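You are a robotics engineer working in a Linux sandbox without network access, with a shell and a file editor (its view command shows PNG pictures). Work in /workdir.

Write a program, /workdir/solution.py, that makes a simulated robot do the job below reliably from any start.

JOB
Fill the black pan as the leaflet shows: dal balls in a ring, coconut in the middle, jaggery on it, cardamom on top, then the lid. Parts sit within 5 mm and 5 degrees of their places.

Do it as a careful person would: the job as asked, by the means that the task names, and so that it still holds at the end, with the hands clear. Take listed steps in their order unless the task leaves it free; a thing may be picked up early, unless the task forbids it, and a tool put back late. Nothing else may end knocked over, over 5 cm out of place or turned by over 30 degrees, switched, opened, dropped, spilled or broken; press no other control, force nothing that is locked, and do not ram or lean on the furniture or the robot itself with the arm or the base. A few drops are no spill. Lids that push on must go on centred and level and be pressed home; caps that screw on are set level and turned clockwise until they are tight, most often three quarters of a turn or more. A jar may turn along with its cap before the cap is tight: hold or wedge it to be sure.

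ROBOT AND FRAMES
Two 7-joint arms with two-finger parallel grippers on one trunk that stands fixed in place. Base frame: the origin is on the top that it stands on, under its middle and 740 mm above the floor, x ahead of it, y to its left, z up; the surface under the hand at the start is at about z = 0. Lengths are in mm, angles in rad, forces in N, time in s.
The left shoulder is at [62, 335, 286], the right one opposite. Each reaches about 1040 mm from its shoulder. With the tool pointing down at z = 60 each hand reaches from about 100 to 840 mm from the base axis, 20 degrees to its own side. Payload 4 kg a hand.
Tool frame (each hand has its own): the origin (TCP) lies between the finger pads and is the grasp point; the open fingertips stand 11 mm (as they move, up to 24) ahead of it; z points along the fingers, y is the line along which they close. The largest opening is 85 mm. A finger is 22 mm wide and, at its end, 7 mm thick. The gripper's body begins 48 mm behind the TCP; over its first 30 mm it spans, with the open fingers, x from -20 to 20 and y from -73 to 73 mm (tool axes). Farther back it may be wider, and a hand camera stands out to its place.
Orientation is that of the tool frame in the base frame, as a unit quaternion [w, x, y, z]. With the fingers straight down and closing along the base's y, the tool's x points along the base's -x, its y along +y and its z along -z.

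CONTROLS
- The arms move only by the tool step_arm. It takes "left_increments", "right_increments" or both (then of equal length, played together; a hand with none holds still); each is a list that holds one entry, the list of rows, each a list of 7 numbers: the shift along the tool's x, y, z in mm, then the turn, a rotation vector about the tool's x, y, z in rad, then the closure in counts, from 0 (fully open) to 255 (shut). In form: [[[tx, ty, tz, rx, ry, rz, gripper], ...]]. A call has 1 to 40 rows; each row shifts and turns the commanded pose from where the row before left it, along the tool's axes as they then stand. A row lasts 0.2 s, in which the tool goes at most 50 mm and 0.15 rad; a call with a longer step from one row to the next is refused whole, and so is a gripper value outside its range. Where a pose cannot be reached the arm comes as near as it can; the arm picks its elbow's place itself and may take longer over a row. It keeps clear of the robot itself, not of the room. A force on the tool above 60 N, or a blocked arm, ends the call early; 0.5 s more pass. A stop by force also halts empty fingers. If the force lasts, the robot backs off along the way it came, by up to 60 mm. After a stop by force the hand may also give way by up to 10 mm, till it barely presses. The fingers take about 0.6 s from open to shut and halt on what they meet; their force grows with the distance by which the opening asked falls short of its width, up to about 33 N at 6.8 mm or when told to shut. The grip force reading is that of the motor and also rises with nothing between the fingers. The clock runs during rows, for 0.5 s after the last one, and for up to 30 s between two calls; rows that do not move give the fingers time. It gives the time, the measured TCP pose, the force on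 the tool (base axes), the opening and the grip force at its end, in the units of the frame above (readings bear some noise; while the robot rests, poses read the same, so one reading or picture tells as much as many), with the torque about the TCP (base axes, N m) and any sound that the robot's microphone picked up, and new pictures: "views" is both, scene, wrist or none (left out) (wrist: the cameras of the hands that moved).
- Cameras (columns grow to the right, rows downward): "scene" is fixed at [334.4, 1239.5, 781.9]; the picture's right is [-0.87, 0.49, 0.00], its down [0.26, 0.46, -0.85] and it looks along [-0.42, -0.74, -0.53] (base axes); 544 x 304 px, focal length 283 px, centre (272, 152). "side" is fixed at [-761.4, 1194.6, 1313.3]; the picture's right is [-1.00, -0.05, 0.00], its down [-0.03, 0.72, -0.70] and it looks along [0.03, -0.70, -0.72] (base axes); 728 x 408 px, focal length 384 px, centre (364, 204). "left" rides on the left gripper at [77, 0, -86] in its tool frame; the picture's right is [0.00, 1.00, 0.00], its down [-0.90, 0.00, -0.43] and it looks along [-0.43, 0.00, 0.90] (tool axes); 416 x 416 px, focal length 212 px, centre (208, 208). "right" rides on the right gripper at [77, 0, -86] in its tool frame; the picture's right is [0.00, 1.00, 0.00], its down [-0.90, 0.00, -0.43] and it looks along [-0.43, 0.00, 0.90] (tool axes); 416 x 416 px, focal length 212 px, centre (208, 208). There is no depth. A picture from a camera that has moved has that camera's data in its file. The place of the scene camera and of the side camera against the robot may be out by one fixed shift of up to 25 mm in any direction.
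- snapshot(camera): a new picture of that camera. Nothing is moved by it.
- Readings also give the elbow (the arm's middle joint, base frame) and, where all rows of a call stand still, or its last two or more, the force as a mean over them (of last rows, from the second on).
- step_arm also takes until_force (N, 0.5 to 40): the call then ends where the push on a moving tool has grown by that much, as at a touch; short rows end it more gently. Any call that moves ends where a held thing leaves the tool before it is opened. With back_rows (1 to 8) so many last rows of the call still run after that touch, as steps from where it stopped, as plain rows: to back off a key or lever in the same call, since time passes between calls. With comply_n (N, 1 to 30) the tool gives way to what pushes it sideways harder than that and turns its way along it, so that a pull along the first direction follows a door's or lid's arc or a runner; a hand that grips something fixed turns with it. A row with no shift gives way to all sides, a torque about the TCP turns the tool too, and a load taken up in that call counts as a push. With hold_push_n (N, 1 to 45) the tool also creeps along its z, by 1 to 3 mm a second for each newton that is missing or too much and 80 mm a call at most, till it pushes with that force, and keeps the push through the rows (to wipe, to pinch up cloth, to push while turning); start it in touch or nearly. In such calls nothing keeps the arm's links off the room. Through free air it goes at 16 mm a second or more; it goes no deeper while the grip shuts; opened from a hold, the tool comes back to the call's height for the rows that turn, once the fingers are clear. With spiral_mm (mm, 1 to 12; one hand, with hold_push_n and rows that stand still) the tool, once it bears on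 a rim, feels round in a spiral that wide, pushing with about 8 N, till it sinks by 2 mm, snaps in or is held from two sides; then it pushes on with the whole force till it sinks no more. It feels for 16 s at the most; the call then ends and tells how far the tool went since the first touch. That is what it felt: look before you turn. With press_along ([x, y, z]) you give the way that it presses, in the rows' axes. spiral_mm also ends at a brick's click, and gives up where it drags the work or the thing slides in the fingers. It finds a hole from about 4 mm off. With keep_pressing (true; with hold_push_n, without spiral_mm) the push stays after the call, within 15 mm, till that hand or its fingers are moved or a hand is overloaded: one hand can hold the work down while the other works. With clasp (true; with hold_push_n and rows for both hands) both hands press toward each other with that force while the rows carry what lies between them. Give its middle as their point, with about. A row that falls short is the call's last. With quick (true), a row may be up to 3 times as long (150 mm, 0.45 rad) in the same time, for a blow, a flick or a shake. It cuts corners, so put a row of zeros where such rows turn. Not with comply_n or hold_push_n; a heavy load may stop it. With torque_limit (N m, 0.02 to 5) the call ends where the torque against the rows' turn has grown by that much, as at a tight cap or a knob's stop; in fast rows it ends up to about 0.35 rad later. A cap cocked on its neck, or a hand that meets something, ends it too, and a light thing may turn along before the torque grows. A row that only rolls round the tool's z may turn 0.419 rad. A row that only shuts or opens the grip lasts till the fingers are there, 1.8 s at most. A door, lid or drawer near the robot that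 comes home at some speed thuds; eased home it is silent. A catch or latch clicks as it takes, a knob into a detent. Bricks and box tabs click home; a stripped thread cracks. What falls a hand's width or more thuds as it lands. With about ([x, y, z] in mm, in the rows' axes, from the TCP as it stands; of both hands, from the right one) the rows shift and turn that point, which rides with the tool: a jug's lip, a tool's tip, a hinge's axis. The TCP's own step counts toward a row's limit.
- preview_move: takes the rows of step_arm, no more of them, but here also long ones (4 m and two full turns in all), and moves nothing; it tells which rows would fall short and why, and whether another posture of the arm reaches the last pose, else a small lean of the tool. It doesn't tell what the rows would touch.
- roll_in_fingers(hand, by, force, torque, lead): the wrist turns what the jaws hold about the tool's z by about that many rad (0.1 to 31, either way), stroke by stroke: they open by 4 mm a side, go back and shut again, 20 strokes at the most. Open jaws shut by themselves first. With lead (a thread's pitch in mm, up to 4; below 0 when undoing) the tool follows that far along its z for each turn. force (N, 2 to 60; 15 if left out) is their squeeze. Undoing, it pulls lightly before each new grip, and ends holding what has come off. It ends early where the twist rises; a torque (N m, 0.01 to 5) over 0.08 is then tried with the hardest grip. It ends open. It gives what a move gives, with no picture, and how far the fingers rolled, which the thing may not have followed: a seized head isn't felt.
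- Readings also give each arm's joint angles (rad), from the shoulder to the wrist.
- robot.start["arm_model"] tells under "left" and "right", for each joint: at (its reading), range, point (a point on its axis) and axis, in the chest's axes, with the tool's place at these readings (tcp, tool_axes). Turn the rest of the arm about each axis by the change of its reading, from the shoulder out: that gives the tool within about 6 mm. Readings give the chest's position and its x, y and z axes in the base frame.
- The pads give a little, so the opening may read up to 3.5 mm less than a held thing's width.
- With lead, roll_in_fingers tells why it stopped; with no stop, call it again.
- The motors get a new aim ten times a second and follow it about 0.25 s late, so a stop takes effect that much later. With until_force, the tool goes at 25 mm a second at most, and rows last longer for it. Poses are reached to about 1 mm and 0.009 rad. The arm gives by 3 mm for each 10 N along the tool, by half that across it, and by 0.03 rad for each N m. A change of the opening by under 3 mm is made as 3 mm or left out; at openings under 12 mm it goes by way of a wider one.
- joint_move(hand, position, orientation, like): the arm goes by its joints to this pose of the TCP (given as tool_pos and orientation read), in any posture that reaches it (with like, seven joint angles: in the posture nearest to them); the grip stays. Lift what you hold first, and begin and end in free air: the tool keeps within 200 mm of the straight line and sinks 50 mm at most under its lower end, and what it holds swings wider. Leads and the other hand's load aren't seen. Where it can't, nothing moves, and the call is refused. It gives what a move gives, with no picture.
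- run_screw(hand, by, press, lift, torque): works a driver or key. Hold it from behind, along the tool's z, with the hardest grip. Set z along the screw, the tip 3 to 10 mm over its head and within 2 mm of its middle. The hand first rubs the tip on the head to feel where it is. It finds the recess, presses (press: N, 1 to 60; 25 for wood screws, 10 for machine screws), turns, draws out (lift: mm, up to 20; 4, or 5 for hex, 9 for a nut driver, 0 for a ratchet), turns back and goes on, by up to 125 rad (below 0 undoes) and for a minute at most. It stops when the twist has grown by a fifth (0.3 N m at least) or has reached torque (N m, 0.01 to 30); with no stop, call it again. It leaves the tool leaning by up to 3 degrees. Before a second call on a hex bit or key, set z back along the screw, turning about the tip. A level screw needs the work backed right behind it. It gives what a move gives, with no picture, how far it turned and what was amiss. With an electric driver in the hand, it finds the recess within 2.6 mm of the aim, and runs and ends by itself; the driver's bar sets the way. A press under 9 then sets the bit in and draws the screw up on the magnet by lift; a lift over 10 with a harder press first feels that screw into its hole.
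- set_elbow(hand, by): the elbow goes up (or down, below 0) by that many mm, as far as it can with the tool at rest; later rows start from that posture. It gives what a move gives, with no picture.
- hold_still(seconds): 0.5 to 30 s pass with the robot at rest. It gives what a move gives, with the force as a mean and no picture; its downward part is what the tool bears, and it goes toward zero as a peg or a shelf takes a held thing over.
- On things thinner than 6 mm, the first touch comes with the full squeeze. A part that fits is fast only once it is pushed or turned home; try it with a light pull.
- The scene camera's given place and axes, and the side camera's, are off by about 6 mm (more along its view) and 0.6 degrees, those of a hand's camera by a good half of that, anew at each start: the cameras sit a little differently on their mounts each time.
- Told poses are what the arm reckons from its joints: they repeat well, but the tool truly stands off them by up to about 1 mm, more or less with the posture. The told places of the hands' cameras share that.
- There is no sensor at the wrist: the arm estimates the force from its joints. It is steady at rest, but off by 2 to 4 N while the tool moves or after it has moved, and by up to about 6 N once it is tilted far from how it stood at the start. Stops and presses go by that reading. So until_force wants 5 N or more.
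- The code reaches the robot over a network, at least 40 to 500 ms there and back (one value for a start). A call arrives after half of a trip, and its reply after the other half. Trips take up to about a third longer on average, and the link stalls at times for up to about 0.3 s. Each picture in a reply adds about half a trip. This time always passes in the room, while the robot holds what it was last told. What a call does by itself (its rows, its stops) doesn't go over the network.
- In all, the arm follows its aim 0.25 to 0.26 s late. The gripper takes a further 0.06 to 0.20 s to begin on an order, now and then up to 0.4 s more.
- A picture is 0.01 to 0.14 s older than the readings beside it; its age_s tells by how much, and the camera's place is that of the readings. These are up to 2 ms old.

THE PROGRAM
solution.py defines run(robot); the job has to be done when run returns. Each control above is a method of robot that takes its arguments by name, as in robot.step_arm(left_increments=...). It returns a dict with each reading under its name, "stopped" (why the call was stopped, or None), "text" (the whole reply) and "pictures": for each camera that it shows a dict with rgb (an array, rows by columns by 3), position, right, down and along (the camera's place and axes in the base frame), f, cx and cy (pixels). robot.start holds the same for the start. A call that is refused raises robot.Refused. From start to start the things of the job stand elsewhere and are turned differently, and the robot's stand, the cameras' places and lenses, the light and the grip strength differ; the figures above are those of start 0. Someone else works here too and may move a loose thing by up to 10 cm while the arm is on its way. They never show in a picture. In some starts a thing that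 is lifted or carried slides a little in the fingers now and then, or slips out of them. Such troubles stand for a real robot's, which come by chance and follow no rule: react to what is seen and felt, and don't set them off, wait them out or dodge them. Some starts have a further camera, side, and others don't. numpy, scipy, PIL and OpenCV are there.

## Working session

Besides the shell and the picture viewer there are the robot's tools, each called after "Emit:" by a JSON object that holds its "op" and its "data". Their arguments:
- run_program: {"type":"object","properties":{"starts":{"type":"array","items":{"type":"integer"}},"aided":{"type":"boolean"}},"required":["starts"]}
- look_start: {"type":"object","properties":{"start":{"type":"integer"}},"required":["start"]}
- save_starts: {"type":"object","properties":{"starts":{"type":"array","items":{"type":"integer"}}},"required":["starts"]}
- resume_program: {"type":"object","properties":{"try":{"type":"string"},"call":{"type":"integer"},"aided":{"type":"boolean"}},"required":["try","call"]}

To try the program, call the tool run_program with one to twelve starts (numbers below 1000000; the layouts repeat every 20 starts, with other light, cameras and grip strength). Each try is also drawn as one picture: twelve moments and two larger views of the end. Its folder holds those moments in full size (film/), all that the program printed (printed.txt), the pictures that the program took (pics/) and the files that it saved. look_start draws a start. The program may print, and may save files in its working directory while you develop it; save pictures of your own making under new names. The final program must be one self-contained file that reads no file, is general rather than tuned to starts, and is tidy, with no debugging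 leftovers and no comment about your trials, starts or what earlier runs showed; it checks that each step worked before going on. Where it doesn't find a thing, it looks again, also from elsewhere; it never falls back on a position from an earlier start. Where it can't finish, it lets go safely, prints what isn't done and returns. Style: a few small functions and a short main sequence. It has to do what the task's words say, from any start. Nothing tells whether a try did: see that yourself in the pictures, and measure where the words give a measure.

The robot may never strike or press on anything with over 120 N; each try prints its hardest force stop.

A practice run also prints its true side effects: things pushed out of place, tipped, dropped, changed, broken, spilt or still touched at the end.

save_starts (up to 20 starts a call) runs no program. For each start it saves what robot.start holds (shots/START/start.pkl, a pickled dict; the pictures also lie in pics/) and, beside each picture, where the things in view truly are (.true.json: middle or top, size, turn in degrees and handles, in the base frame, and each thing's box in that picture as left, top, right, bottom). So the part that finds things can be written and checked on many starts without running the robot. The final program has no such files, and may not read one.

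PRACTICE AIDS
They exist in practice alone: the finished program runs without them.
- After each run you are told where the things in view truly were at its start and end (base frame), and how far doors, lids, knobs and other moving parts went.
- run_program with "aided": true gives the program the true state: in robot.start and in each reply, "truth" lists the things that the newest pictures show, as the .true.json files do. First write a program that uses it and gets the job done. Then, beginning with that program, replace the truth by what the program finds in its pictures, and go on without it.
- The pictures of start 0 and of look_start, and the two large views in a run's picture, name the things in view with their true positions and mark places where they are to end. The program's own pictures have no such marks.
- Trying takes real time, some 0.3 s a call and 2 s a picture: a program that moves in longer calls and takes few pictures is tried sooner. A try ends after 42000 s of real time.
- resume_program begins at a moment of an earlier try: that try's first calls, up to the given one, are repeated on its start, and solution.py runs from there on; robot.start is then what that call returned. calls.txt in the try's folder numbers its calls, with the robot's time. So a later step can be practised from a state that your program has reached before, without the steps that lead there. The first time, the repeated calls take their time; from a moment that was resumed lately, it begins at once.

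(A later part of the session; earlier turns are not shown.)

View /workdir/v/right0.png

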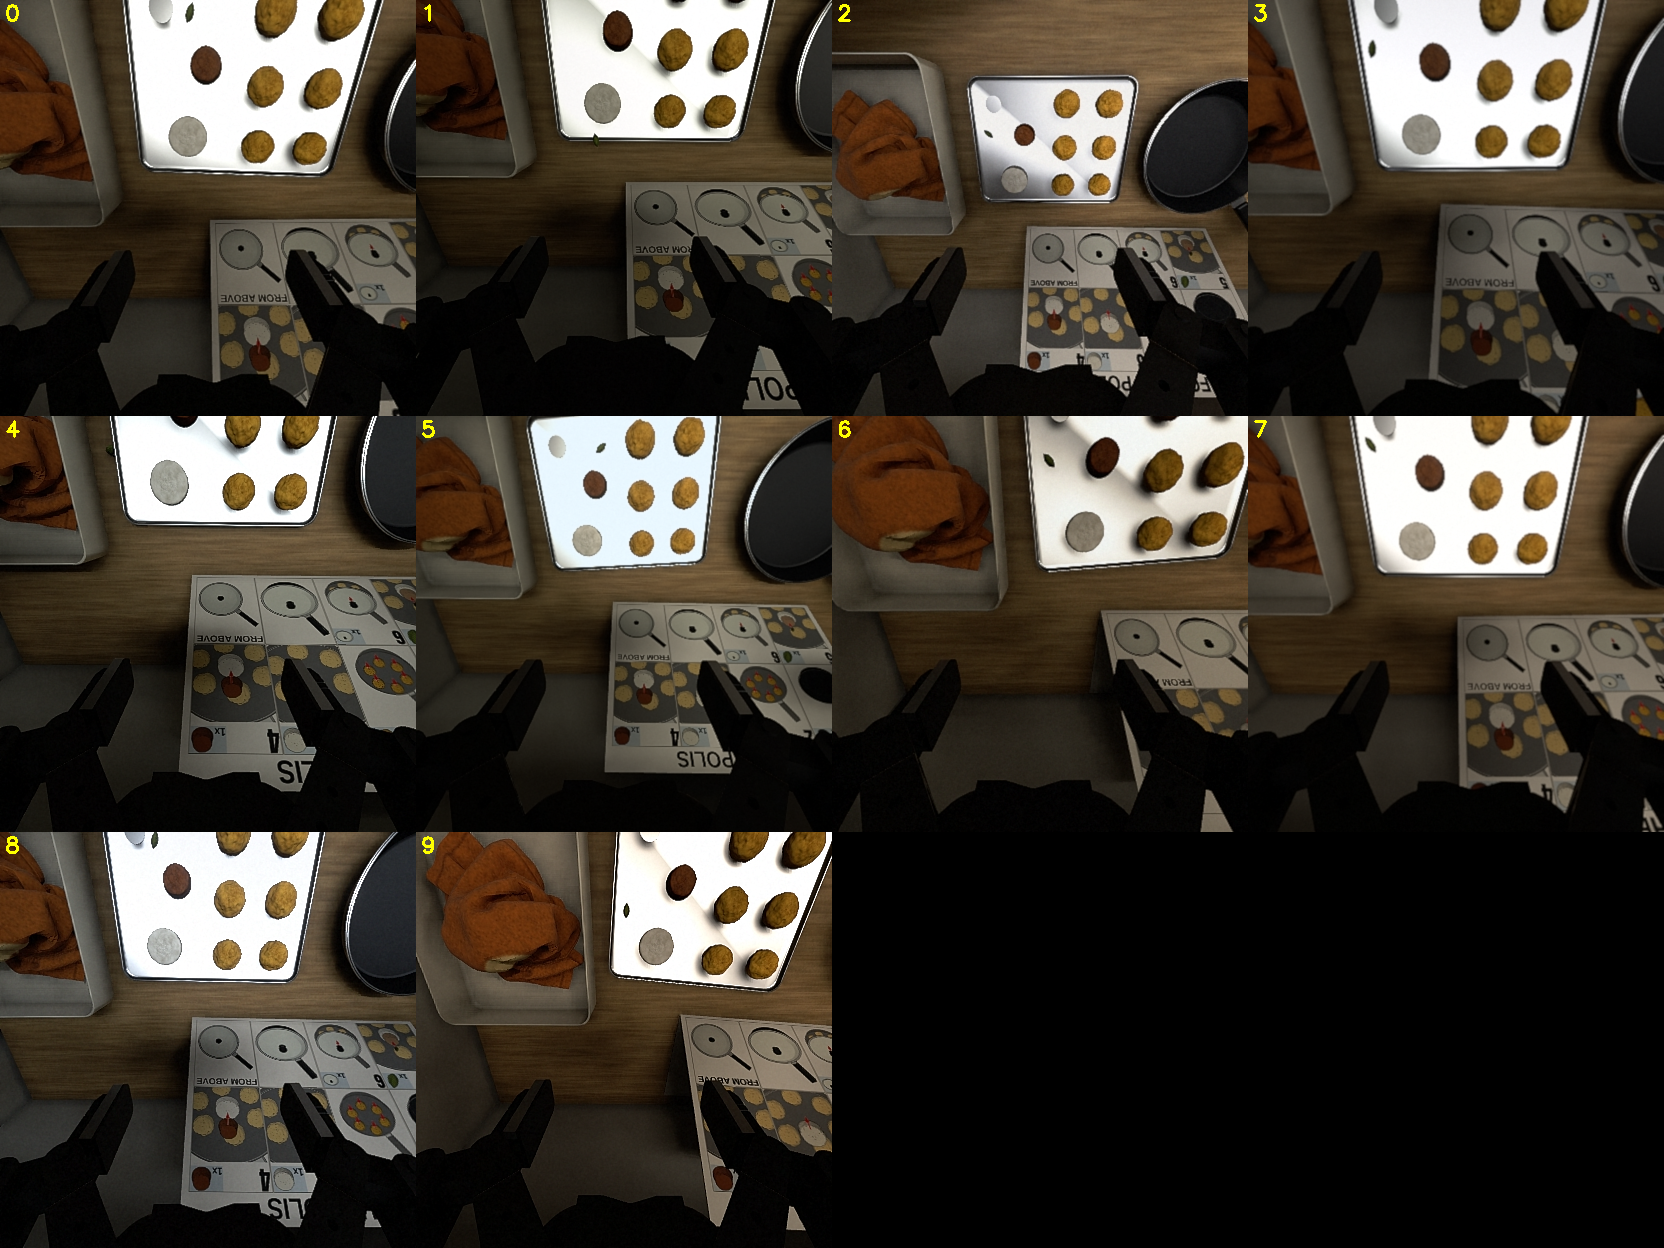

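View /workdir/v/right1.png

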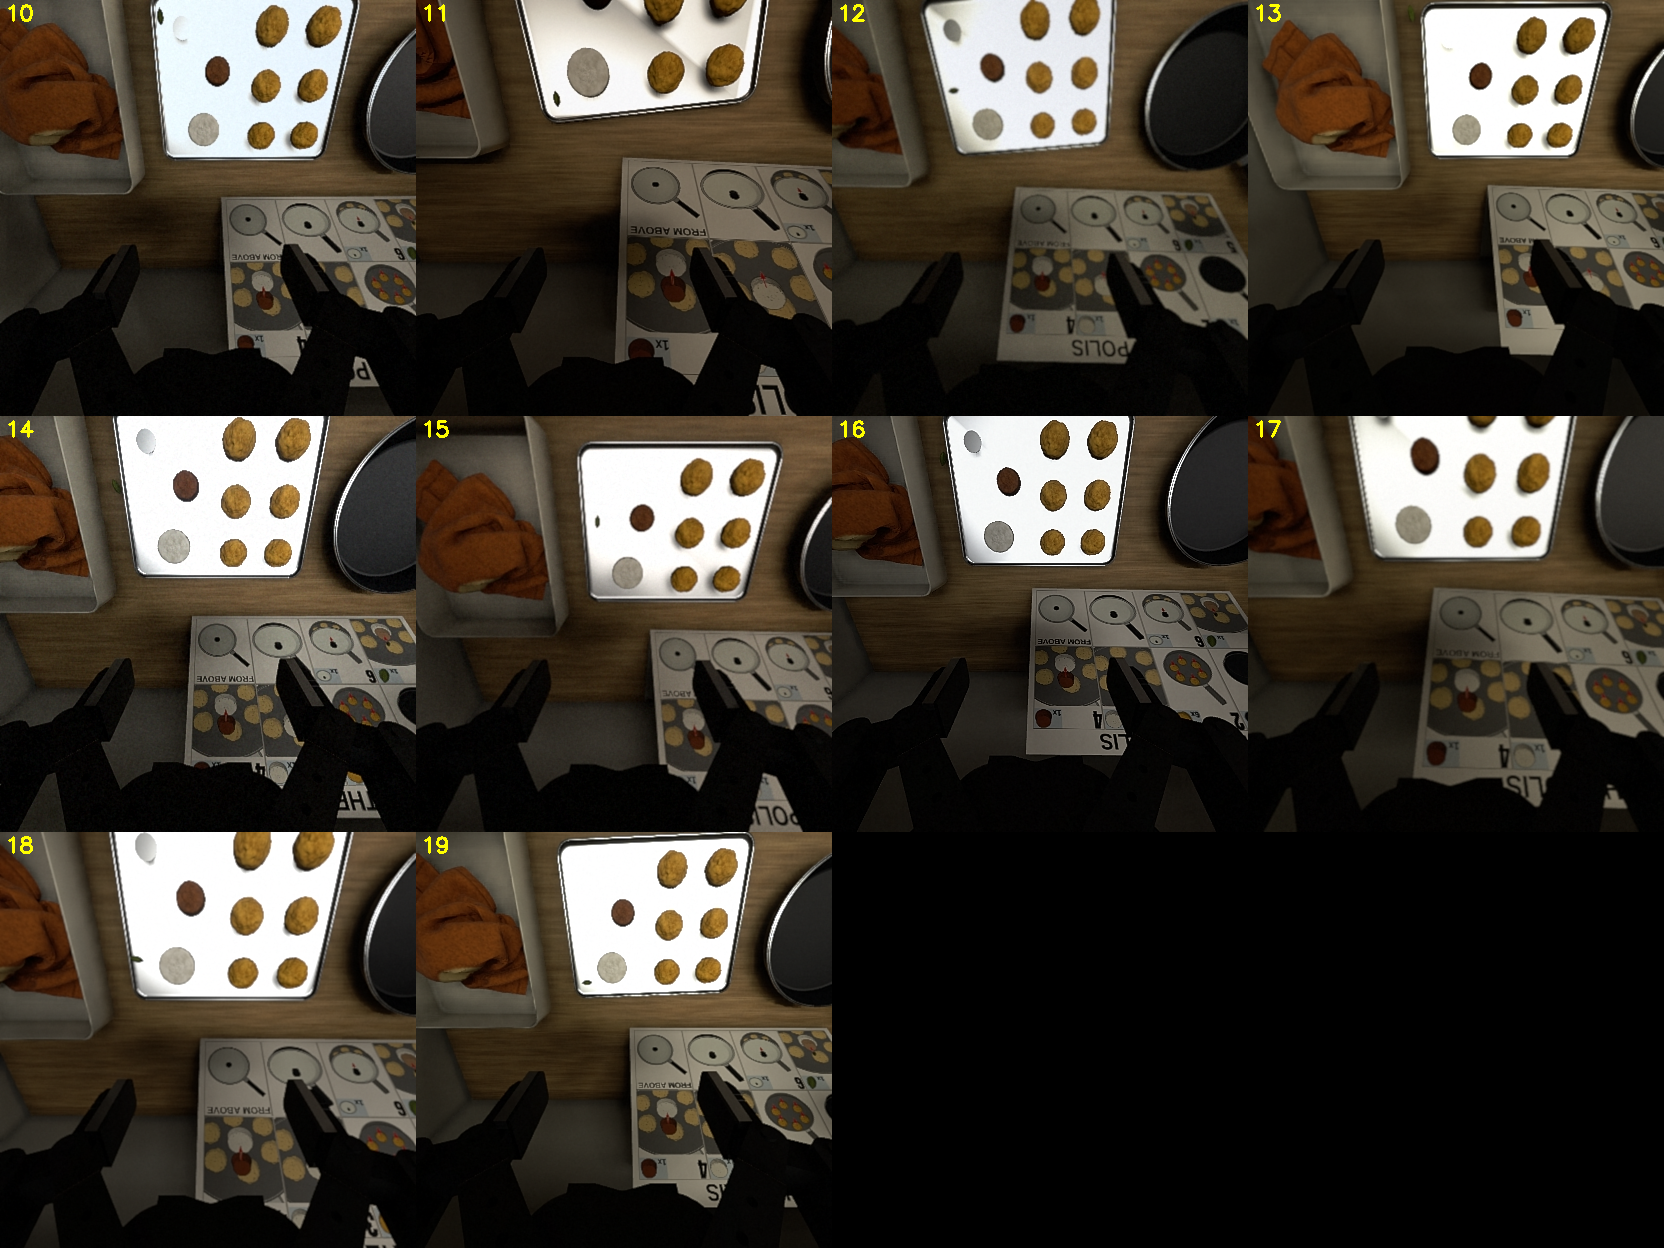

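View /workdir/v/left0.png

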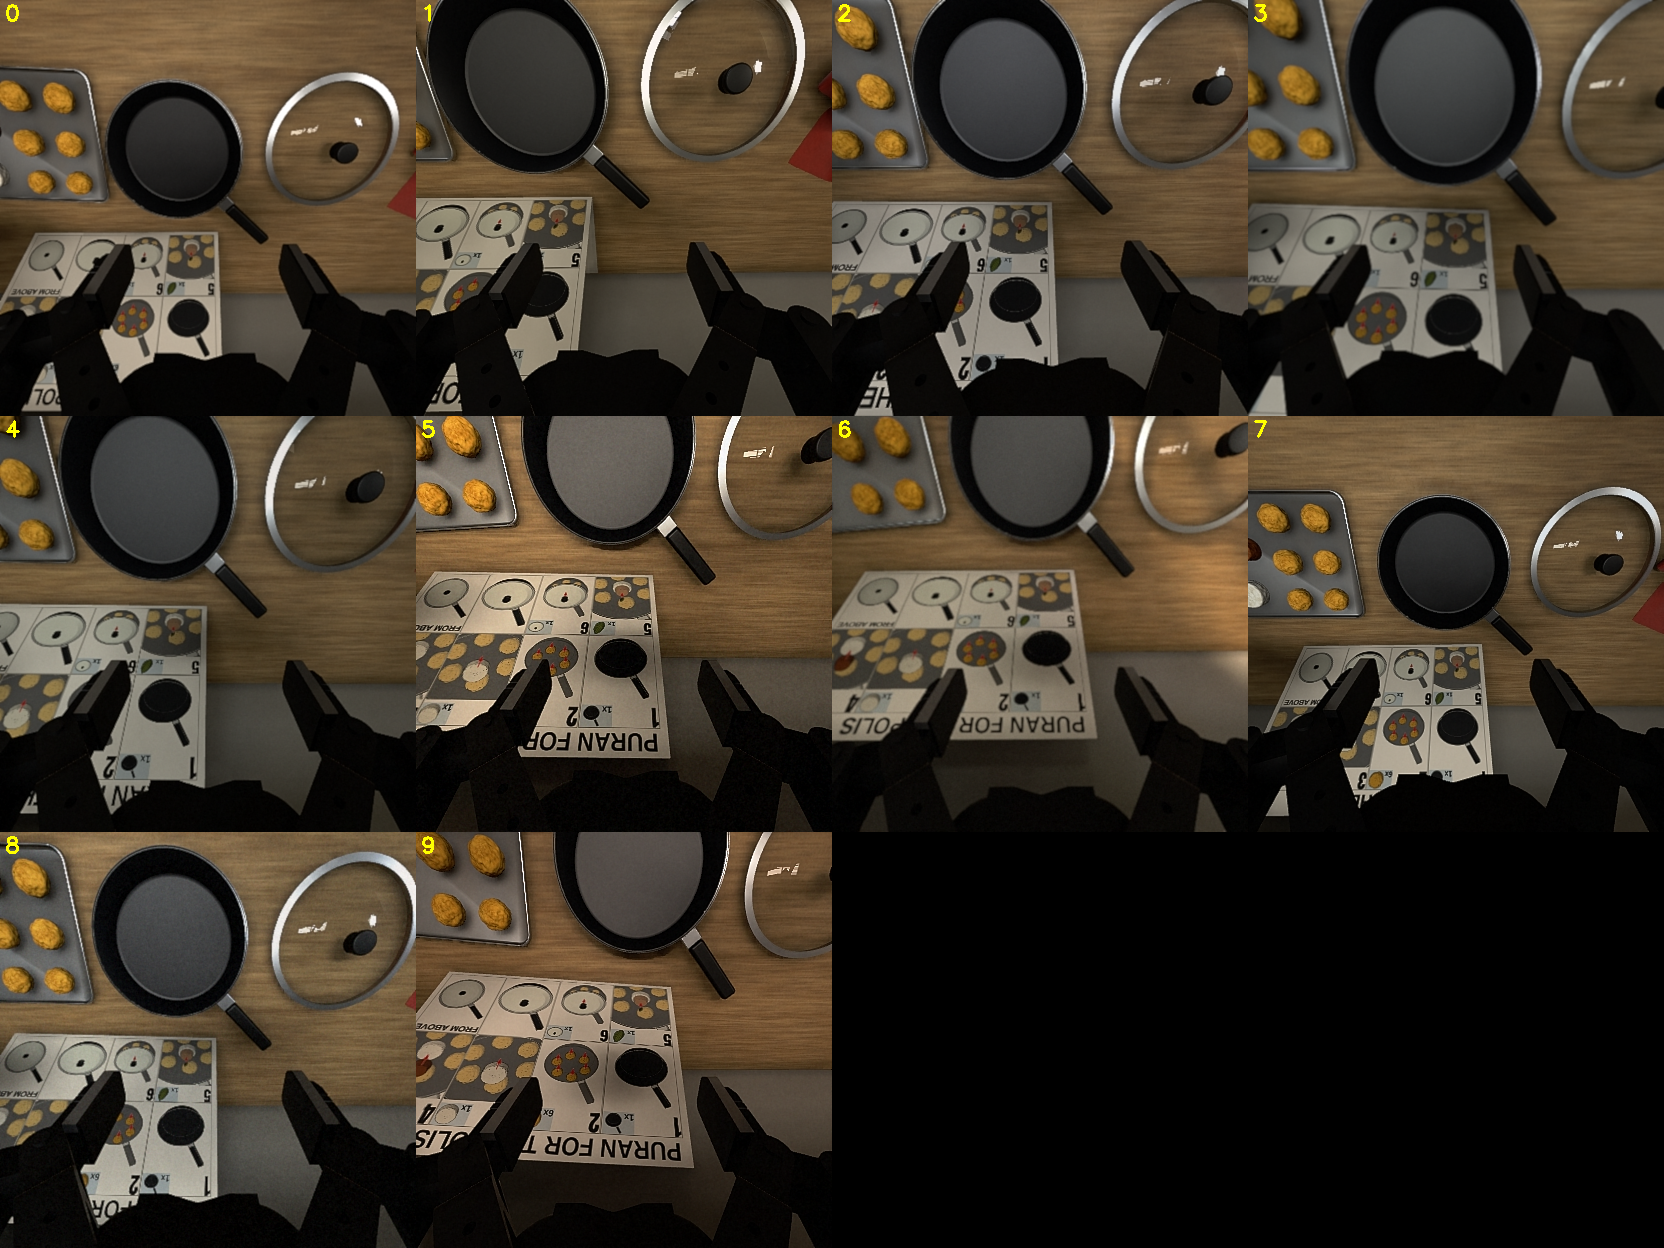

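```bash
cd /workdir; cat > dev/lib.py <<'E'
import numpy as np, cv2, pickle
from scipy.spatial.transform import Rotation as Rot
DOWN=np.array([[-1.,0,0],[0,1,0],[0,0,-1]])
def Rz(a): return Rot.from_rotvec([0,0,a]).as_matrix()
def Ry(a): return Rot.from_rotvec([0,a,0]).as_matrix()
def Rx(a): return Rot.from_rotvec([a,0,0]).as_matrix()
class Arm:
    def __init__(s,robot,name):
        s.robot=robot; s.n=name; s.g=0; s.upd(robot.start)
    def upd(s,r):
        s.r=r; s.p=np.array(r[s.n+'_tool_pos'],float); q=r[s.n+'_orientation']
        s.R=Rot.from_quat([q[1],q[2],q[3],q[0]]).as_matrix()
        s.w=r[s.n+'_grip_width']; s.gf=r[s.n+'_gripper_force']; s.F=np.array(r[s.n+'_contact_force'])
    def rows(s,way,step=40,turn=0.13):
        p,R=s.p,s.R; rows=[]
        for (p1,R1) in way:
            p1=np.array(p1,float); R1=R if R1 is None else R1
            rv=Rot.from_matrix(R.T@R1).as_rotvec()
            n=max(1,int(np.ceil(np.linalg.norm(p1-p)/step)),int(np.ceil(np.linalg.norm(rv)/turn)))
            d=(p1-p)/n
            for i in range(n):
                rows.append([*map(float,R.T@d),*map(float,rv/n),s.g]); R=R@Rot.from_rotvec(rv/n).as_matrix()
            p=p1
        return rows
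    def run(s,rows,**k):
        r=s.robot.step_arm(**{s.n+'_increments':[rows]},**k); s.upd(r)
        if r['stopped']: print('STOP',r['stopped'])
        return r
    def go(s,p,R=None,step=40,**k):
        return s.run(s.rows([(p,R)],step),**k)
    def grip(s,g,n=1,**k):
        s.g=g; return s.run([[0,0,0,0,0,0,g]]*n,**k)
E
cat dev/lib.py > solution.py; cat >> solution.py <<'E'
def run(robot):
    L=Arm(robot,'left'); A=Arm(robot,'right')
    print(robot.start['truth'])
    pics=[]
    L.go([330,330,380],DOWN)
    # camera poses in front of the leaflet
    n=np.array([-0.87,0,0.5]); up=np.array([0.5,0,0.87]); c=np.array([625,-96,133])
    R=Ry(-0.9)@DOWN
    cam=np.array([77,0,-86.])
    def view(y,v,d):
        tgt=c+up*v+np.array([0,y,0])
        cp=tgt-R[:,2]*d
        r=A.go(cp-R@cam,R,views='wrist')
        print(y,v,d,A.p,cp-R@cam,r['text'][:50])
        pics.append(r['pictures']['right'])
    A.go([380,-200,330],DOWN)
    view(0,20,300)
    for v in (50,-70):
        for y in ((-150,-50,50,150) if v>0 else (150,50,-50,-150)):
            view(y,v,165)
    A.go([380,-100,330],R)
    r=A.go([380,-260,330],DOWN,views='wrist'); print(r['text'])
    pickle.dump(pics,open('leaf.pkl','wb'))
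E
```

```text
(no output)
```

Emit:
{"op": "run_program", "data": {"starts": [0], "aided": true}}

```text
start 0: the program ran to its end; ended at 25 s after 13 calls; force stops 0; side effects: none; picture: runs/002_start0/film.png
truly, at the start (base frame, mm): black puran pan middle [403.0, 67.0, 25.0], turned -90.0 degrees; dal ball middle [274.0, -159.0, 21.0], turned 88.0 degrees; dal ball middle [272.0, -234.0, 21.0], turned 138.0 degrees; dal ball middle [349.0, -161.0, 21.0], turned -172.0 degrees; dal ball middle [347.0, -236.0, 21.0], turned -122.0 degrees; dal ball middle [424.0, -164.0, 21.0], turned -72.0 degrees; dal ball middle [422.0, -239.0, 21.0], turned -22.0 degrees; coconut cake middle [408.0, -339.0, 14.0], turned 88.0 degrees; jaggery block middle [322.0, -313.0, 15.0], turned 88.0 degrees; large cardamom middle [269.0, -332.0, 8.0], turned 67.0 degrees; glass lid middle [357.0, 322.0, 34.0], turned -90.0 degrees; ingredient tray middle [346.0, -261.0, 9.0], turned -92.0 degrees; puran leaflet middle [644.0, -96.0, 133.0], turned -90.0 degrees; orange t-shirt middle [378.0, -568.0, 36.0], its own corners (two of the hem, then the upper outer ends) [[373.0, -489.0, 5.0], [381.0, -561.0, 5.0], [279.0, -617.0, 5.0], [454.0, -513.0, 5.0]], the middle of its top edge [355.0, -652.0, 9.0], 21% lying open; washing basket middle [368.0, -565.0, 40.0], turned -180.0 degrees
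truly, at the end (base frame, mm): black puran pan middle [403.0, 67.0, 25.0], turned -90.0 degrees; dal ball middle [274.0, -159.0, 21.0], turned 88.0 degrees; dal ball middle [272.0, -234.0, 21.0], turned 138.0 degrees; dal ball middle [349.0, -161.0, 21.0], turned -172.0 degrees; dal ball middle [347.0, -236.0, 21.0], turned -122.0 degrees; dal ball middle [424.0, -164.0, 21.0], turned -72.0 degrees; dal ball middle [422.0, -239.0, 21.0], turned -22.0 degrees; coconut cake middle [408.0, -339.0, 14.0], turned 88.0 degrees; jaggery block middle [322.0, -313.0, 15.0], turned 88.0 degrees; large cardamom middle [269.0, -332.0, 8.0], turned 67.0 degrees; glass lid middle [357.0, 322.0, 34.0], turned -90.0 degrees; ingredient tray middle [346.0, -261.0, 9.0], turned -92.0 degrees; puran leaflet middle [644.0, -96.0, 133.0], turned -90.0 degrees; orange t-shirt middle [378.0, -568.0, 36.0], its own corners (two of the hem, then the upper outer ends) [[373.0, -489.0, 5.0], [381.0, -561.0, 5.0], [279.0, -617.0, 5.0], [454.0, -513.0, 5.0]], the middle of its top edge [355.0, -652.0, 9.0], 21% lying open; washing basket middle [368.0, -565.0, 40.0], turned -180.0 degrees; red napkin middle [393.0, 579.0, 15.0], its own corners [[360.0, 550.0, 1.0], [303.0, 609.0, 7.0], [362.0, 640.0, 3.0], [485.0, 483.0, 1.0]], 33% lying open
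.0, 133.0], 'size': [420.0, 193.0, 265.0], 'yaw': -90.0, 'tilt': 0, 'foot_top_z': [0.0, 265.0]}, {'name': 'orange t-shirt', 'centre': [378.0, -568.0, 36.0], 'corners': [[260.0, -615.0, 12.0], [343.0, -667.0, 6.0], [477.0, -497.0, 8.0], [428.0, -467.0, 8.0]], 'top_z': 115.0, 'own_corners': [[373.0, -489.0, 5.0], [381.0, -561.0, 5.0], [279.0, -617.0, 5.0], [454.0, -513.0, 5.0]], 'lies_open': 0.21, 'neck': [355.0, -652.0, 9.0]}, {'name': 'washing basket', 'centre': [368.0, -565.0, 40.0], 'size': [300.0, 230.0, 80.0], 'yaw': -180.0, 'tilt': 0, 'foot_top_z': [0.0, 80.0]}]
0 20 300 [516.  -96.9 343.7] [515.2320089  -96.         343.74070525] time: 6.2
left_tool_pos: [330.1, 329.6, 381.0]
lef
-150 50 165 [ 636.5 -246.7  285.2] [ 635.9811417  -246.          285.92335953] time: 8.2
left_tool_pos: [330.2, 329.5, 380.9]
lef
-50 50 165 [ 635.6 -144.3  286.5] [ 635.9811417  -146.          285.92335953] time: 9.5
left_tool_pos: [330.1, 329.6, 381.0]
lef
50 50 165 [635.4 -45.8 286.3] [635.9811417  -46.         285.92335953] time: 10.8
left_tool_pos: [330.1, 329.6, 380.9]
le
150 50 165 [635.5  53.8 286.4] [635.9811417   54.         285.92335953] time: 12.3
left_tool_pos: [330.1, 329.7, 380.9]
le
150 -70 165 [576.3  53.9 181.9] [575.9811417   54.         181.52335953] time: 13.8
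left_tool_pos: [330.2, 329.5, 380.9]
le
50 -70 165 [575.5 -46.4 181.4] [575.9811417  -46.         181.52335953] time: 15.2
left_tool_pos: [330.2, 329.5, 380.8]
le
-50 -70 165 [ 575.  -146.1  181.7] [ 575.9811417  -146.          181.52335953] time: 16.7
left_tool_pos: [330.1, 329.8, 380.6]
le
-150 -70 165 [ 577.6 -244.9  181.3] [ 575.9811417  -246.          181.52335953] time: 18.8
left_tool_pos: [330.1, 329.9, 380.6]
le
time: 25.2
left_tool_pos: [330.1, 329.9, 380.6]
left_orientation: [0.0, 0.0, 1.0, 0.0]
left_contact_force: [0.0, 0.2, 0.5]
left_wrist_torque: [0.01, -0.18, -0.01]
left_grip_width: 85.3
left_gripper_force: 0.0
left_joint angles: [0.543, -0.133, 0.466, 1.733, 0.059, 1.527, 3.058]
left_elbow: [18.0, 362.2, 703.0]
right_tool_pos: [380.7, -260.3, 329.8]
right_orientation: [0.001, -0.001, 1.0, 0.002]
right_contact_force: [0.5, 1.3, -0.2]
right_wrist_torque: [-0.1, 0.17, -0.01]
right_grip_width: 85.3
right_gripper_force: 0.0
right_joint angles: [0.194, 0.049, -0.014, 1.737, -0.003, 1.354, 2.937]
right_elbow: [81.1, -331.0, 705.9]
right joints allow a turn about the tool's z of: [5.934, 0.0]
chest position: [-0.1, -0.1, 285.8]
chest axes: [[1.0, 0.0, 0.0], [0.0, 1.0, 0.0], [0.0, 0.0, 1.0]]
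```

```bash
cd /workdir; ls runs/002_start0 runs/002_start0/*/ | head -60; cat runs/002_start0/calls.txt; python3 - <<'E'
import pickle,cv2,numpy as np
P=pickle.load(open('runs/002_start0/leaf.pkl','rb'))
ims=[cv2.resize(p['rgb'][::-1,::-1,::-1],None,fx=1.3,fy=1.3,interpolation=cv2.INTER_CUBIC) for p in P]
cv2.imwrite('v/leaf.png',np.vstack([np.hstack(ims[k:k+3]) for k in (0,3,6)]))
E
```

```text
runs/002_start0:
calls.txt
film
film.png
leaf.pkl
pics
printed.txt
solution.py

runs/002_start0/film/:
00_0s.png
01_0s.png
02_6s.png
03_6s.png
04_12s.png
05_12s.png
06_19s.png
07_19s.png
08_25s.png
09_25s.png
10_25s.png
11_25s.png

runs/002_start0/pics/:
000_left.json
000_left.png
000_right.json
000_right.png
000_scene.json
000_scene.png
000_side.json
000_side.png
003_right.json
003_right.png
005_right.json
005_right.png
006_right.json
006_right.png
007_right.json
007_right.png
008_right.json
008_right.png
010_right.json
010_right.png
011_right.json
011_right.png
012_right.json
012_right.png
013_right.json
013_right.png
016_right.json
016_right.png
1 2.5 s step_arm
2 4.1 s step_arm
3 6.2 s step_arm
4 8.2 s step_arm
5 9.5 s step_arm
6 10.8 s step_arm
7 12.3 s step_arm
8 13.8 s step_arm
9 15.2 s step_arm
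10 16.7 s step_arm
11 18.8 s step_arm
12 21.8 s step_arm
13 25.2 s step_arm
```

View /workdir/v/leaf.png

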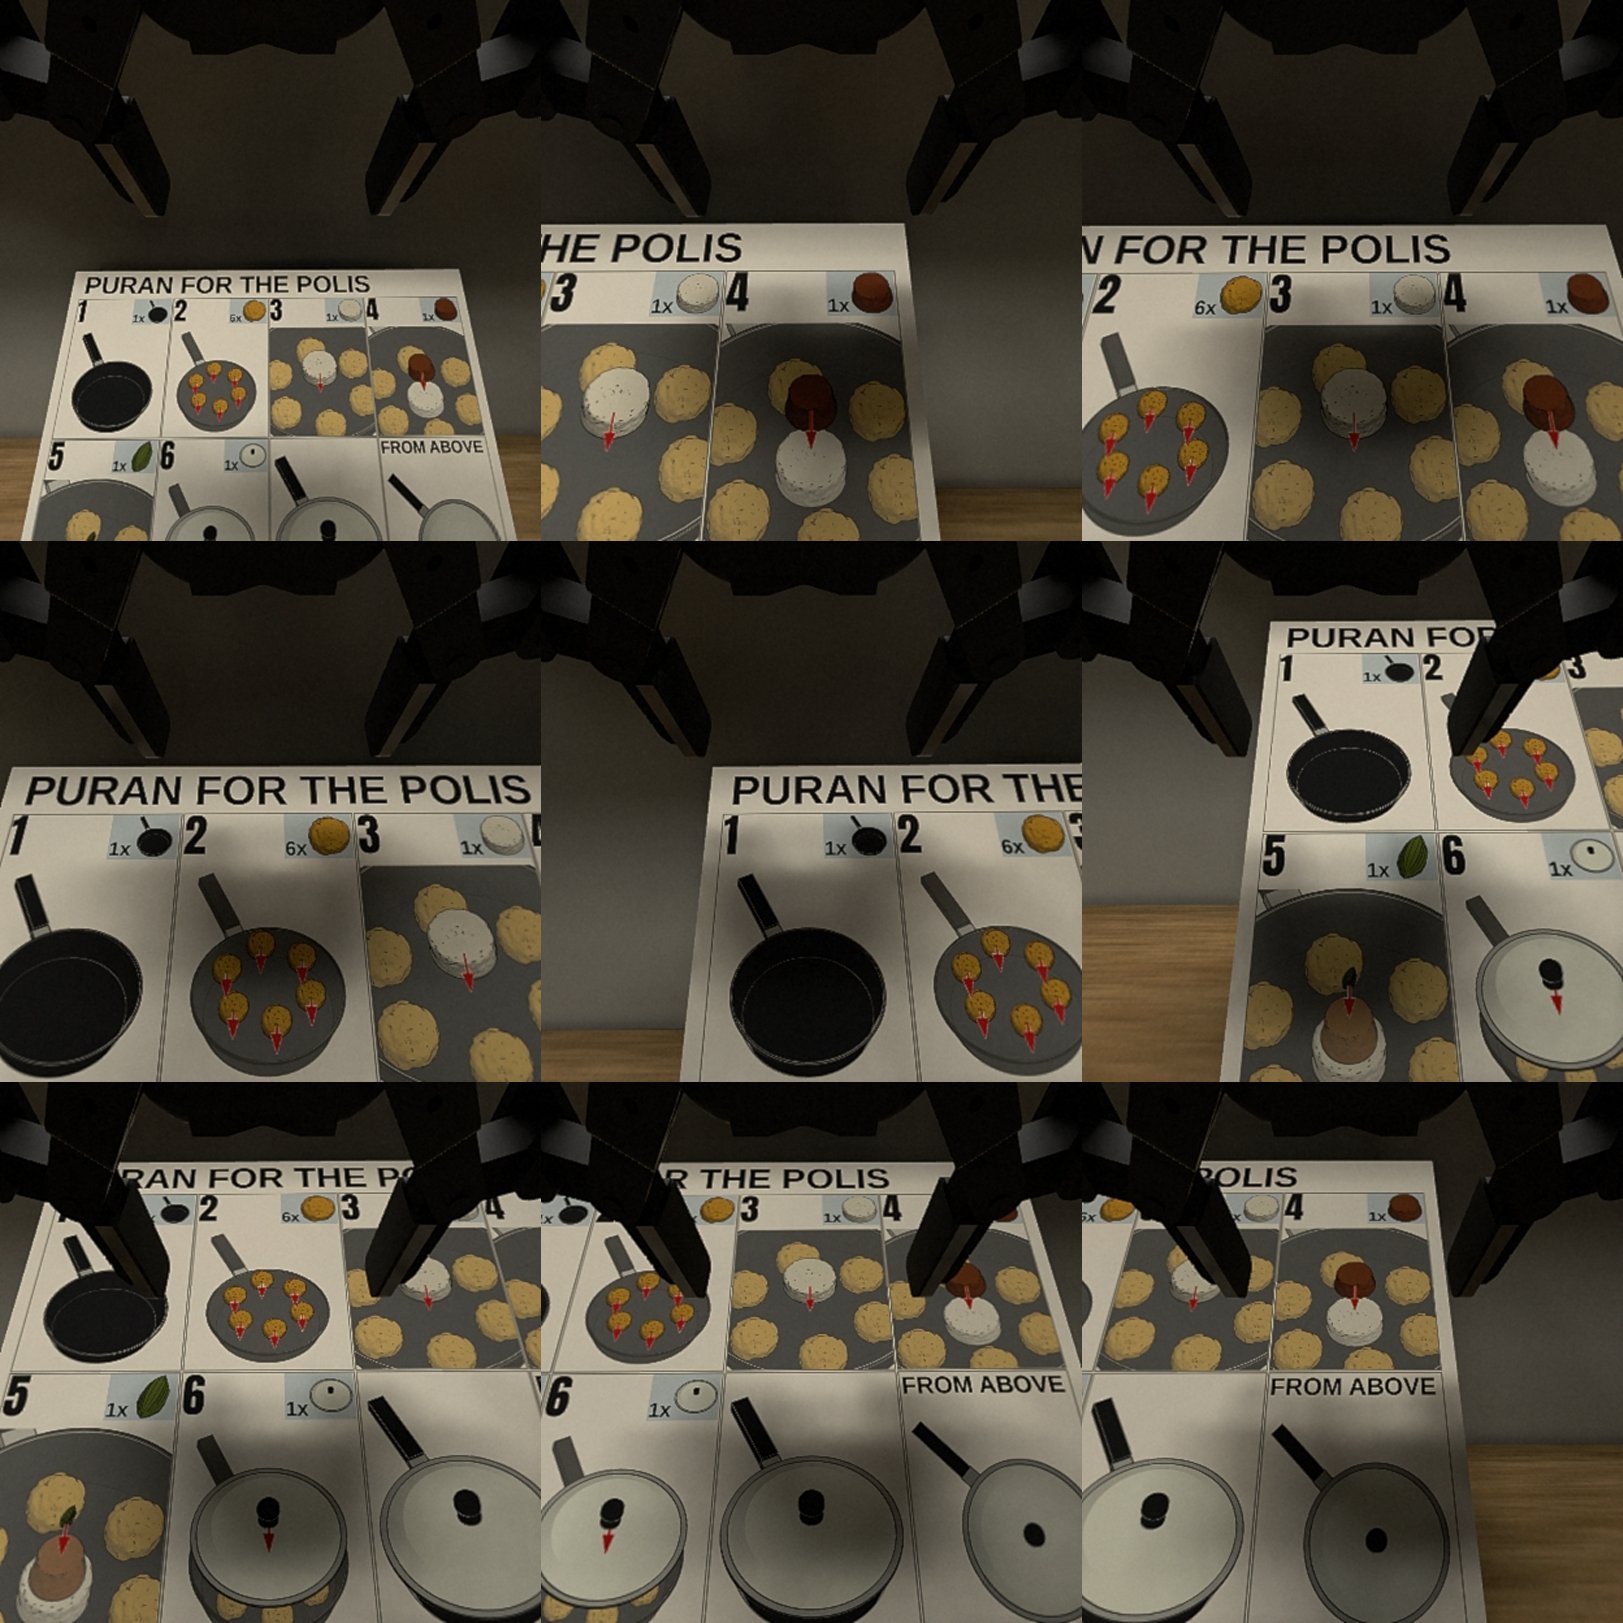

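View /workdir/runs/002_start0/film.png

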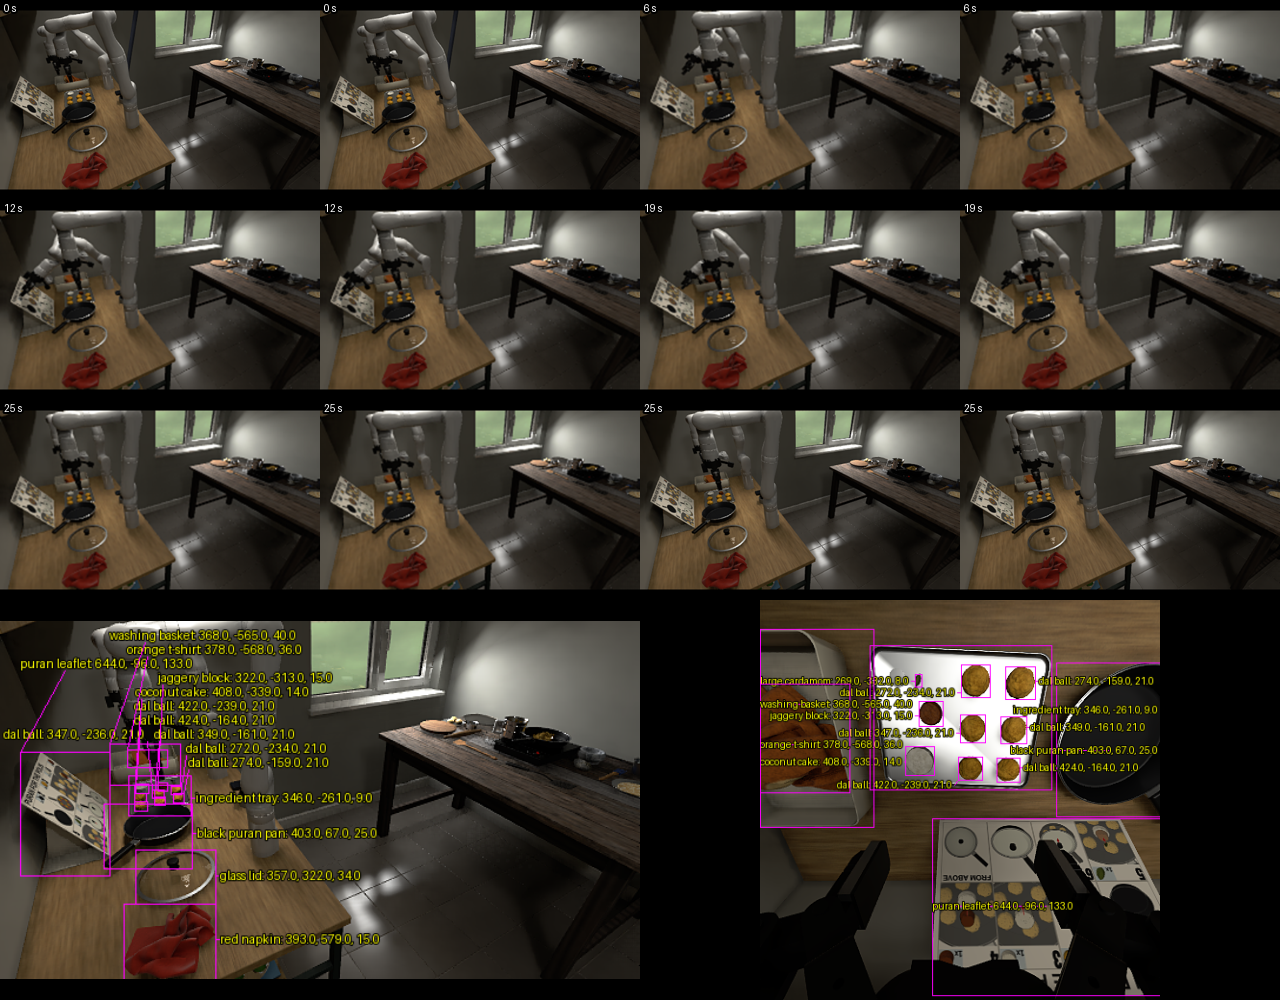

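```bash
cd /workdir; cat > dev/leaf.py <<'E'
import pickle,cv2,numpy as np,sys
from scipy.optimize import least_squares
P=pickle.load(open('runs/002_start0/leaf.pkl','rb'))
def ray(p,uv):
    uv=np.atleast_2d(uv)
    d=((uv[:,:1]-p['cx'])*p['right']+(uv[:,1:]-p['cy'])*p['down'])/p['f']+p['along']
    return d/np.linalg.norm(d,axis=1,keepdims=True)
sift=cv2.SIFT_create(contrastThreshold=0.01)
K=[sift.detectAndCompute(cv2.resize(cv2.cvtColor(p['rgb'],cv2.COLOR_RGB2GRAY),None,fx=2,fy=2),None) for p in P]
pts=[]
for i in range(len(P)):
  for j in range(i):
    m=cv2.BFMatcher().knnMatch(K[i][1],K[j][1],k=2)
    for a,b in m:
        if a.distance<0.6*b.distance:
            u=np.array(K[i][0][a.queryIdx].pt)/2+.25; v=np.array(K[j][0][a.trainIdx].pt)/2+.25
            if np.linalg.norm(u-v)<5: continue
            d1=ray(P[i],u)[0]; d2=ray(P[j],v)[0]
            t=np.linalg.lstsq(np.c_[d1,-d2],P[j]['position']-P[i]['position'],rcond=None)[0]
            X1=P[i]['position']+t[0]*d1; X2=P[j]['position']+t[1]*d2
            if np.linalg.norm(X1-X2)<2: pts.append((X1+X2)/2)
pts=np.array(pts); print(len(pts))
f=least_squares(lambda a:pts[:,0]-a[0]-a[1]*pts[:,2]-a[2]*(pts[:,1]+96),[550,.5,0],loss='cauchy');print(f.x,np.median(abs(f.fun)),np.degrees(np.arctan(f.x[1])))
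E
python3 dev/leaf.py
```

```text
1895
[ 5.39569622e+02  5.79057600e-01 -4.27673521e-03] 0.4875353796294947 30.0733129169024
```

```bash
cd /workdir; cat dev/lib.py > solution.py; cat >> solution.py <<'E'
def run(robot):
    L=Arm(robot,'left'); A=Arm(robot,'right')
    T={t['name']:t for t in robot.start['truth']}
    lc=np.array(T['puran leaflet']['centre']); yaw=np.radians(T['puran leaflet']['yaw']+90)
    Z=Rz(yaw)
    pics=[]
    A.go([330,-420,380],DOWN)
    n=Z@np.array([-0.866,0,0.5]); up=Z@np.array([0.5,0,0.866]); sd=Z[:,1]; c=lc+Z@np.array([-27.5,0,0])
    cam=np.array([77,0,-86.])
    def view(y,v,d,tilt=0.95):
        R=Z@Ry(-tilt)@DOWN
        tgt=c+up*v+sd*y
        cp=tgt+n*d
        r=L.go(cp-R@cam,R,views='wrist')
        print(y,v,d,L.p,cp-R@cam,(L.p-c)@n)
        pics.append(r['pictures']['left'])
    L.go([380,100,330],DOWN)
    view(0,-60,330,1.15)
    view(0,-60,260,1.15)
    for y,v in ((50,45),(55,35),(45,25),(0,35),(-45,45),(-55,35),(-50,25),(-100,35),(-150,45),(-155,35),(-145,25),(-150,-70),(-150,-90),(-50,-80),(50,-80),(55,-90),(100,-90),(150,-70),(155,-80),(145,-90),(150,35)):
        view(y,v,128,1.05)
    L.go([380,100,330],None)
    pickle.dump(pics,open('leaf.pkl','wb'))
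E
```

```text
(no output)
```

Emit:
{"op": "run_program", "data": {"starts": [5], "aided": true}}

```text
start 5: the program ran to its end; ended at 34 s after 26 calls; force stops 0; side effects: none; picture: runs/003_start5/film.png
truly, at the start (base frame, mm): black puran pan middle [408.0, 79.0, 25.0], turned -91.0 degrees; dal ball middle [275.0, -176.0, 21.0], turned 94.0 degrees; dal ball middle [279.0, -251.0, 21.0], turned 144.0 degrees; dal ball middle [349.0, -172.0, 21.0], turned -166.0 degrees; dal ball middle [354.0, -246.0, 21.0], turned -116.0 degrees; dal ball middle [424.0, -167.0, 21.0], turned -66.0 degrees; dal ball middle [429.0, -242.0, 21.0], turned -16.0 degrees; coconut cake middle [425.0, -342.0, 14.0], turned 94.0 degrees; jaggery block middle [337.0, -325.0, 15.0], turned 94.0 degrees; large cardamom middle [286.0, -313.0, 8.0], turned -144.0 degrees; glass lid middle [366.0, 335.0, 34.0], turned -91.0 degrees; puran leaflet middle [646.0, -88.0, 133.0], turned -91.0 degrees; ingredient tray middle [356.0, -271.0, 9.0], turned -86.0 degrees; orange t-shirt middle [378.0, -568.0, 36.0], its own corners (two of the hem, then the upper outer ends) [[373.0, -489.0, 5.0], [381.0, -561.0, 5.0], [279.0, -617.0, 5.0], [454.0, -513.0, 5.0]], the middle of its top edge [355.0, -652.0, 9.0], 21% lying open
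truly, at the end (base frame, mm): black puran pan middle [408.0, 79.0, 25.0], turned -91.0 degrees; dal ball middle [275.0, -176.0, 21.0], turned 94.0 degrees; dal ball middle [279.0, -251.0, 21.0], turned 144.0 degrees; dal ball middle [349.0, -172.0, 21.0], turned -166.0 degrees; dal ball middle [354.0, -246.0, 21.0], turned -116.0 degrees; dal ball middle [424.0, -167.0, 21.0], turned -66.0 degrees; dal ball middle [429.0, -242.0, 21.0], turned -16.0 degrees; coconut cake middle [425.0, -342.0, 14.0], turned 94.0 degrees; jaggery block middle [337.0, -325.0, 15.0], turned 94.0 degrees; large cardamom middle [286.0, -313.0, 8.0], turned -144.0 degrees; glass lid middle [366.0, 335.0, 34.0], turned -91.0 degrees; orange t-shirt middle [378.0, -568.0, 36.0], its own corners (two of the hem, then the upper outer ends) [[373.0, -489.0, 5.0], [381.0, -561.0, 5.0], [279.0, -617.0, 5.0], [454.0, -513.0, 5.0]], the middle of its top edge [355.0, -652.0, 9.0], 21% lying open; washing basket middle [368.0, -565.0, 40.0], turned -180.0 degrees; puran leaflet middle [646.0, -88.0, 133.0], turned -91.0 degrees; ingredient tray middle [356.0, -271.0, 9.0], turned -86.0 degrees
0 -60 330 [412.5 -83.9 281. ] [412.70676891 -83.9278515  281.19290348] 252.4271687995652
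0 -60 260 [473.  -85.1 245.3] [473.31753619 -84.98581638 246.19290348] 182.1740119664668
50 45 128 [643.9 -38.  261.2] [643.93643567 -37.95636395 259.97047825] 42.85901221714579
55 35 128 [638.6 -33.3 251.1] [639.02445923 -32.86986344 251.31047825] 42.46914795305558
45 25 128 [634.7 -42.9 242.1] [633.85069669 -42.78107836 242.65047825] 41.20094123251976
0 35 128 [637.9 -88.3 251.7] [638.06457688 -87.86148667 251.31047825] 42.54399750725162
-45 45 128 [ 641.8 -132.9  259.7] [ 642.27845706 -132.94189499  259.97047825] 42.493037136359376
-55 35 128 [ 638.  -142.5  252.6] [ 637.10469452 -142.85310991  251.31047825] 42.08824360542299
-50 25 128 [ 631.7 -136.9  241.5] [ 632.19271808 -137.7666094   242.65047825] 42.07784985091544
-100 35 128 [ 636.2 -188.6  250.4] [ 636.31933623 -187.84625619  251.31047825] 41.85006075139964
-150 45 128 [ 640.4 -238.3  260.7] [ 640.44595439 -237.92590298  259.97047825] 42.6122596510349
-155 35 128 [ 636.  -242.2  252.1] [ 635.35945388 -242.83787942  251.31047825] 42.063135551157515
-145 25 128 [ 629.8 -232.6  242.2] [ 630.53473947 -232.75214044  242.65047825] 42.62661012214824
-150 -70 128 [ 583.6 -237.8  160.6] [ 582.95471191 -236.92238961  160.38047825] 41.7511248505309
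-150 -90 128 [ 572.3 -236.5  143.1] [ 572.95623496 -236.74786555  143.06047825] 42.805082344959466
-50 -80 128 [ 580.  -136.4  151.5] [ 579.70071408 -136.85035806  151.72047825] 41.850787719983806
50 -80 128 [581.4 -37.5 151.6] [581.44595473 -36.86558855 151.72047825] 42.18332560947281
55 -90 128 [576.4 -32.3 143.1] [576.53397828 -31.77908804 143.06047825] 42.34125780616836
100 -90 128 [577.2  13.6 142.8] [577.31933657  13.21405824 143.06047825] 42.19228600740212
150 -70 128 [587.9  63.  160.3] [588.19043385  63.03191894 160.38047825] 42.42411822289358
155 -80 128 [583.2  67.8 151.7] [583.2784574   68.11841945 151.72047825] 42.26624447479756
145 -90 128 [578.6  59.2 142.8] [578.10469486  58.20720453 143.06047825] 41.66925921104028
150 35 128 [640.3  62.  252.1] [640.68243784  62.1156676  251.31047825] 42.93751578903412
```

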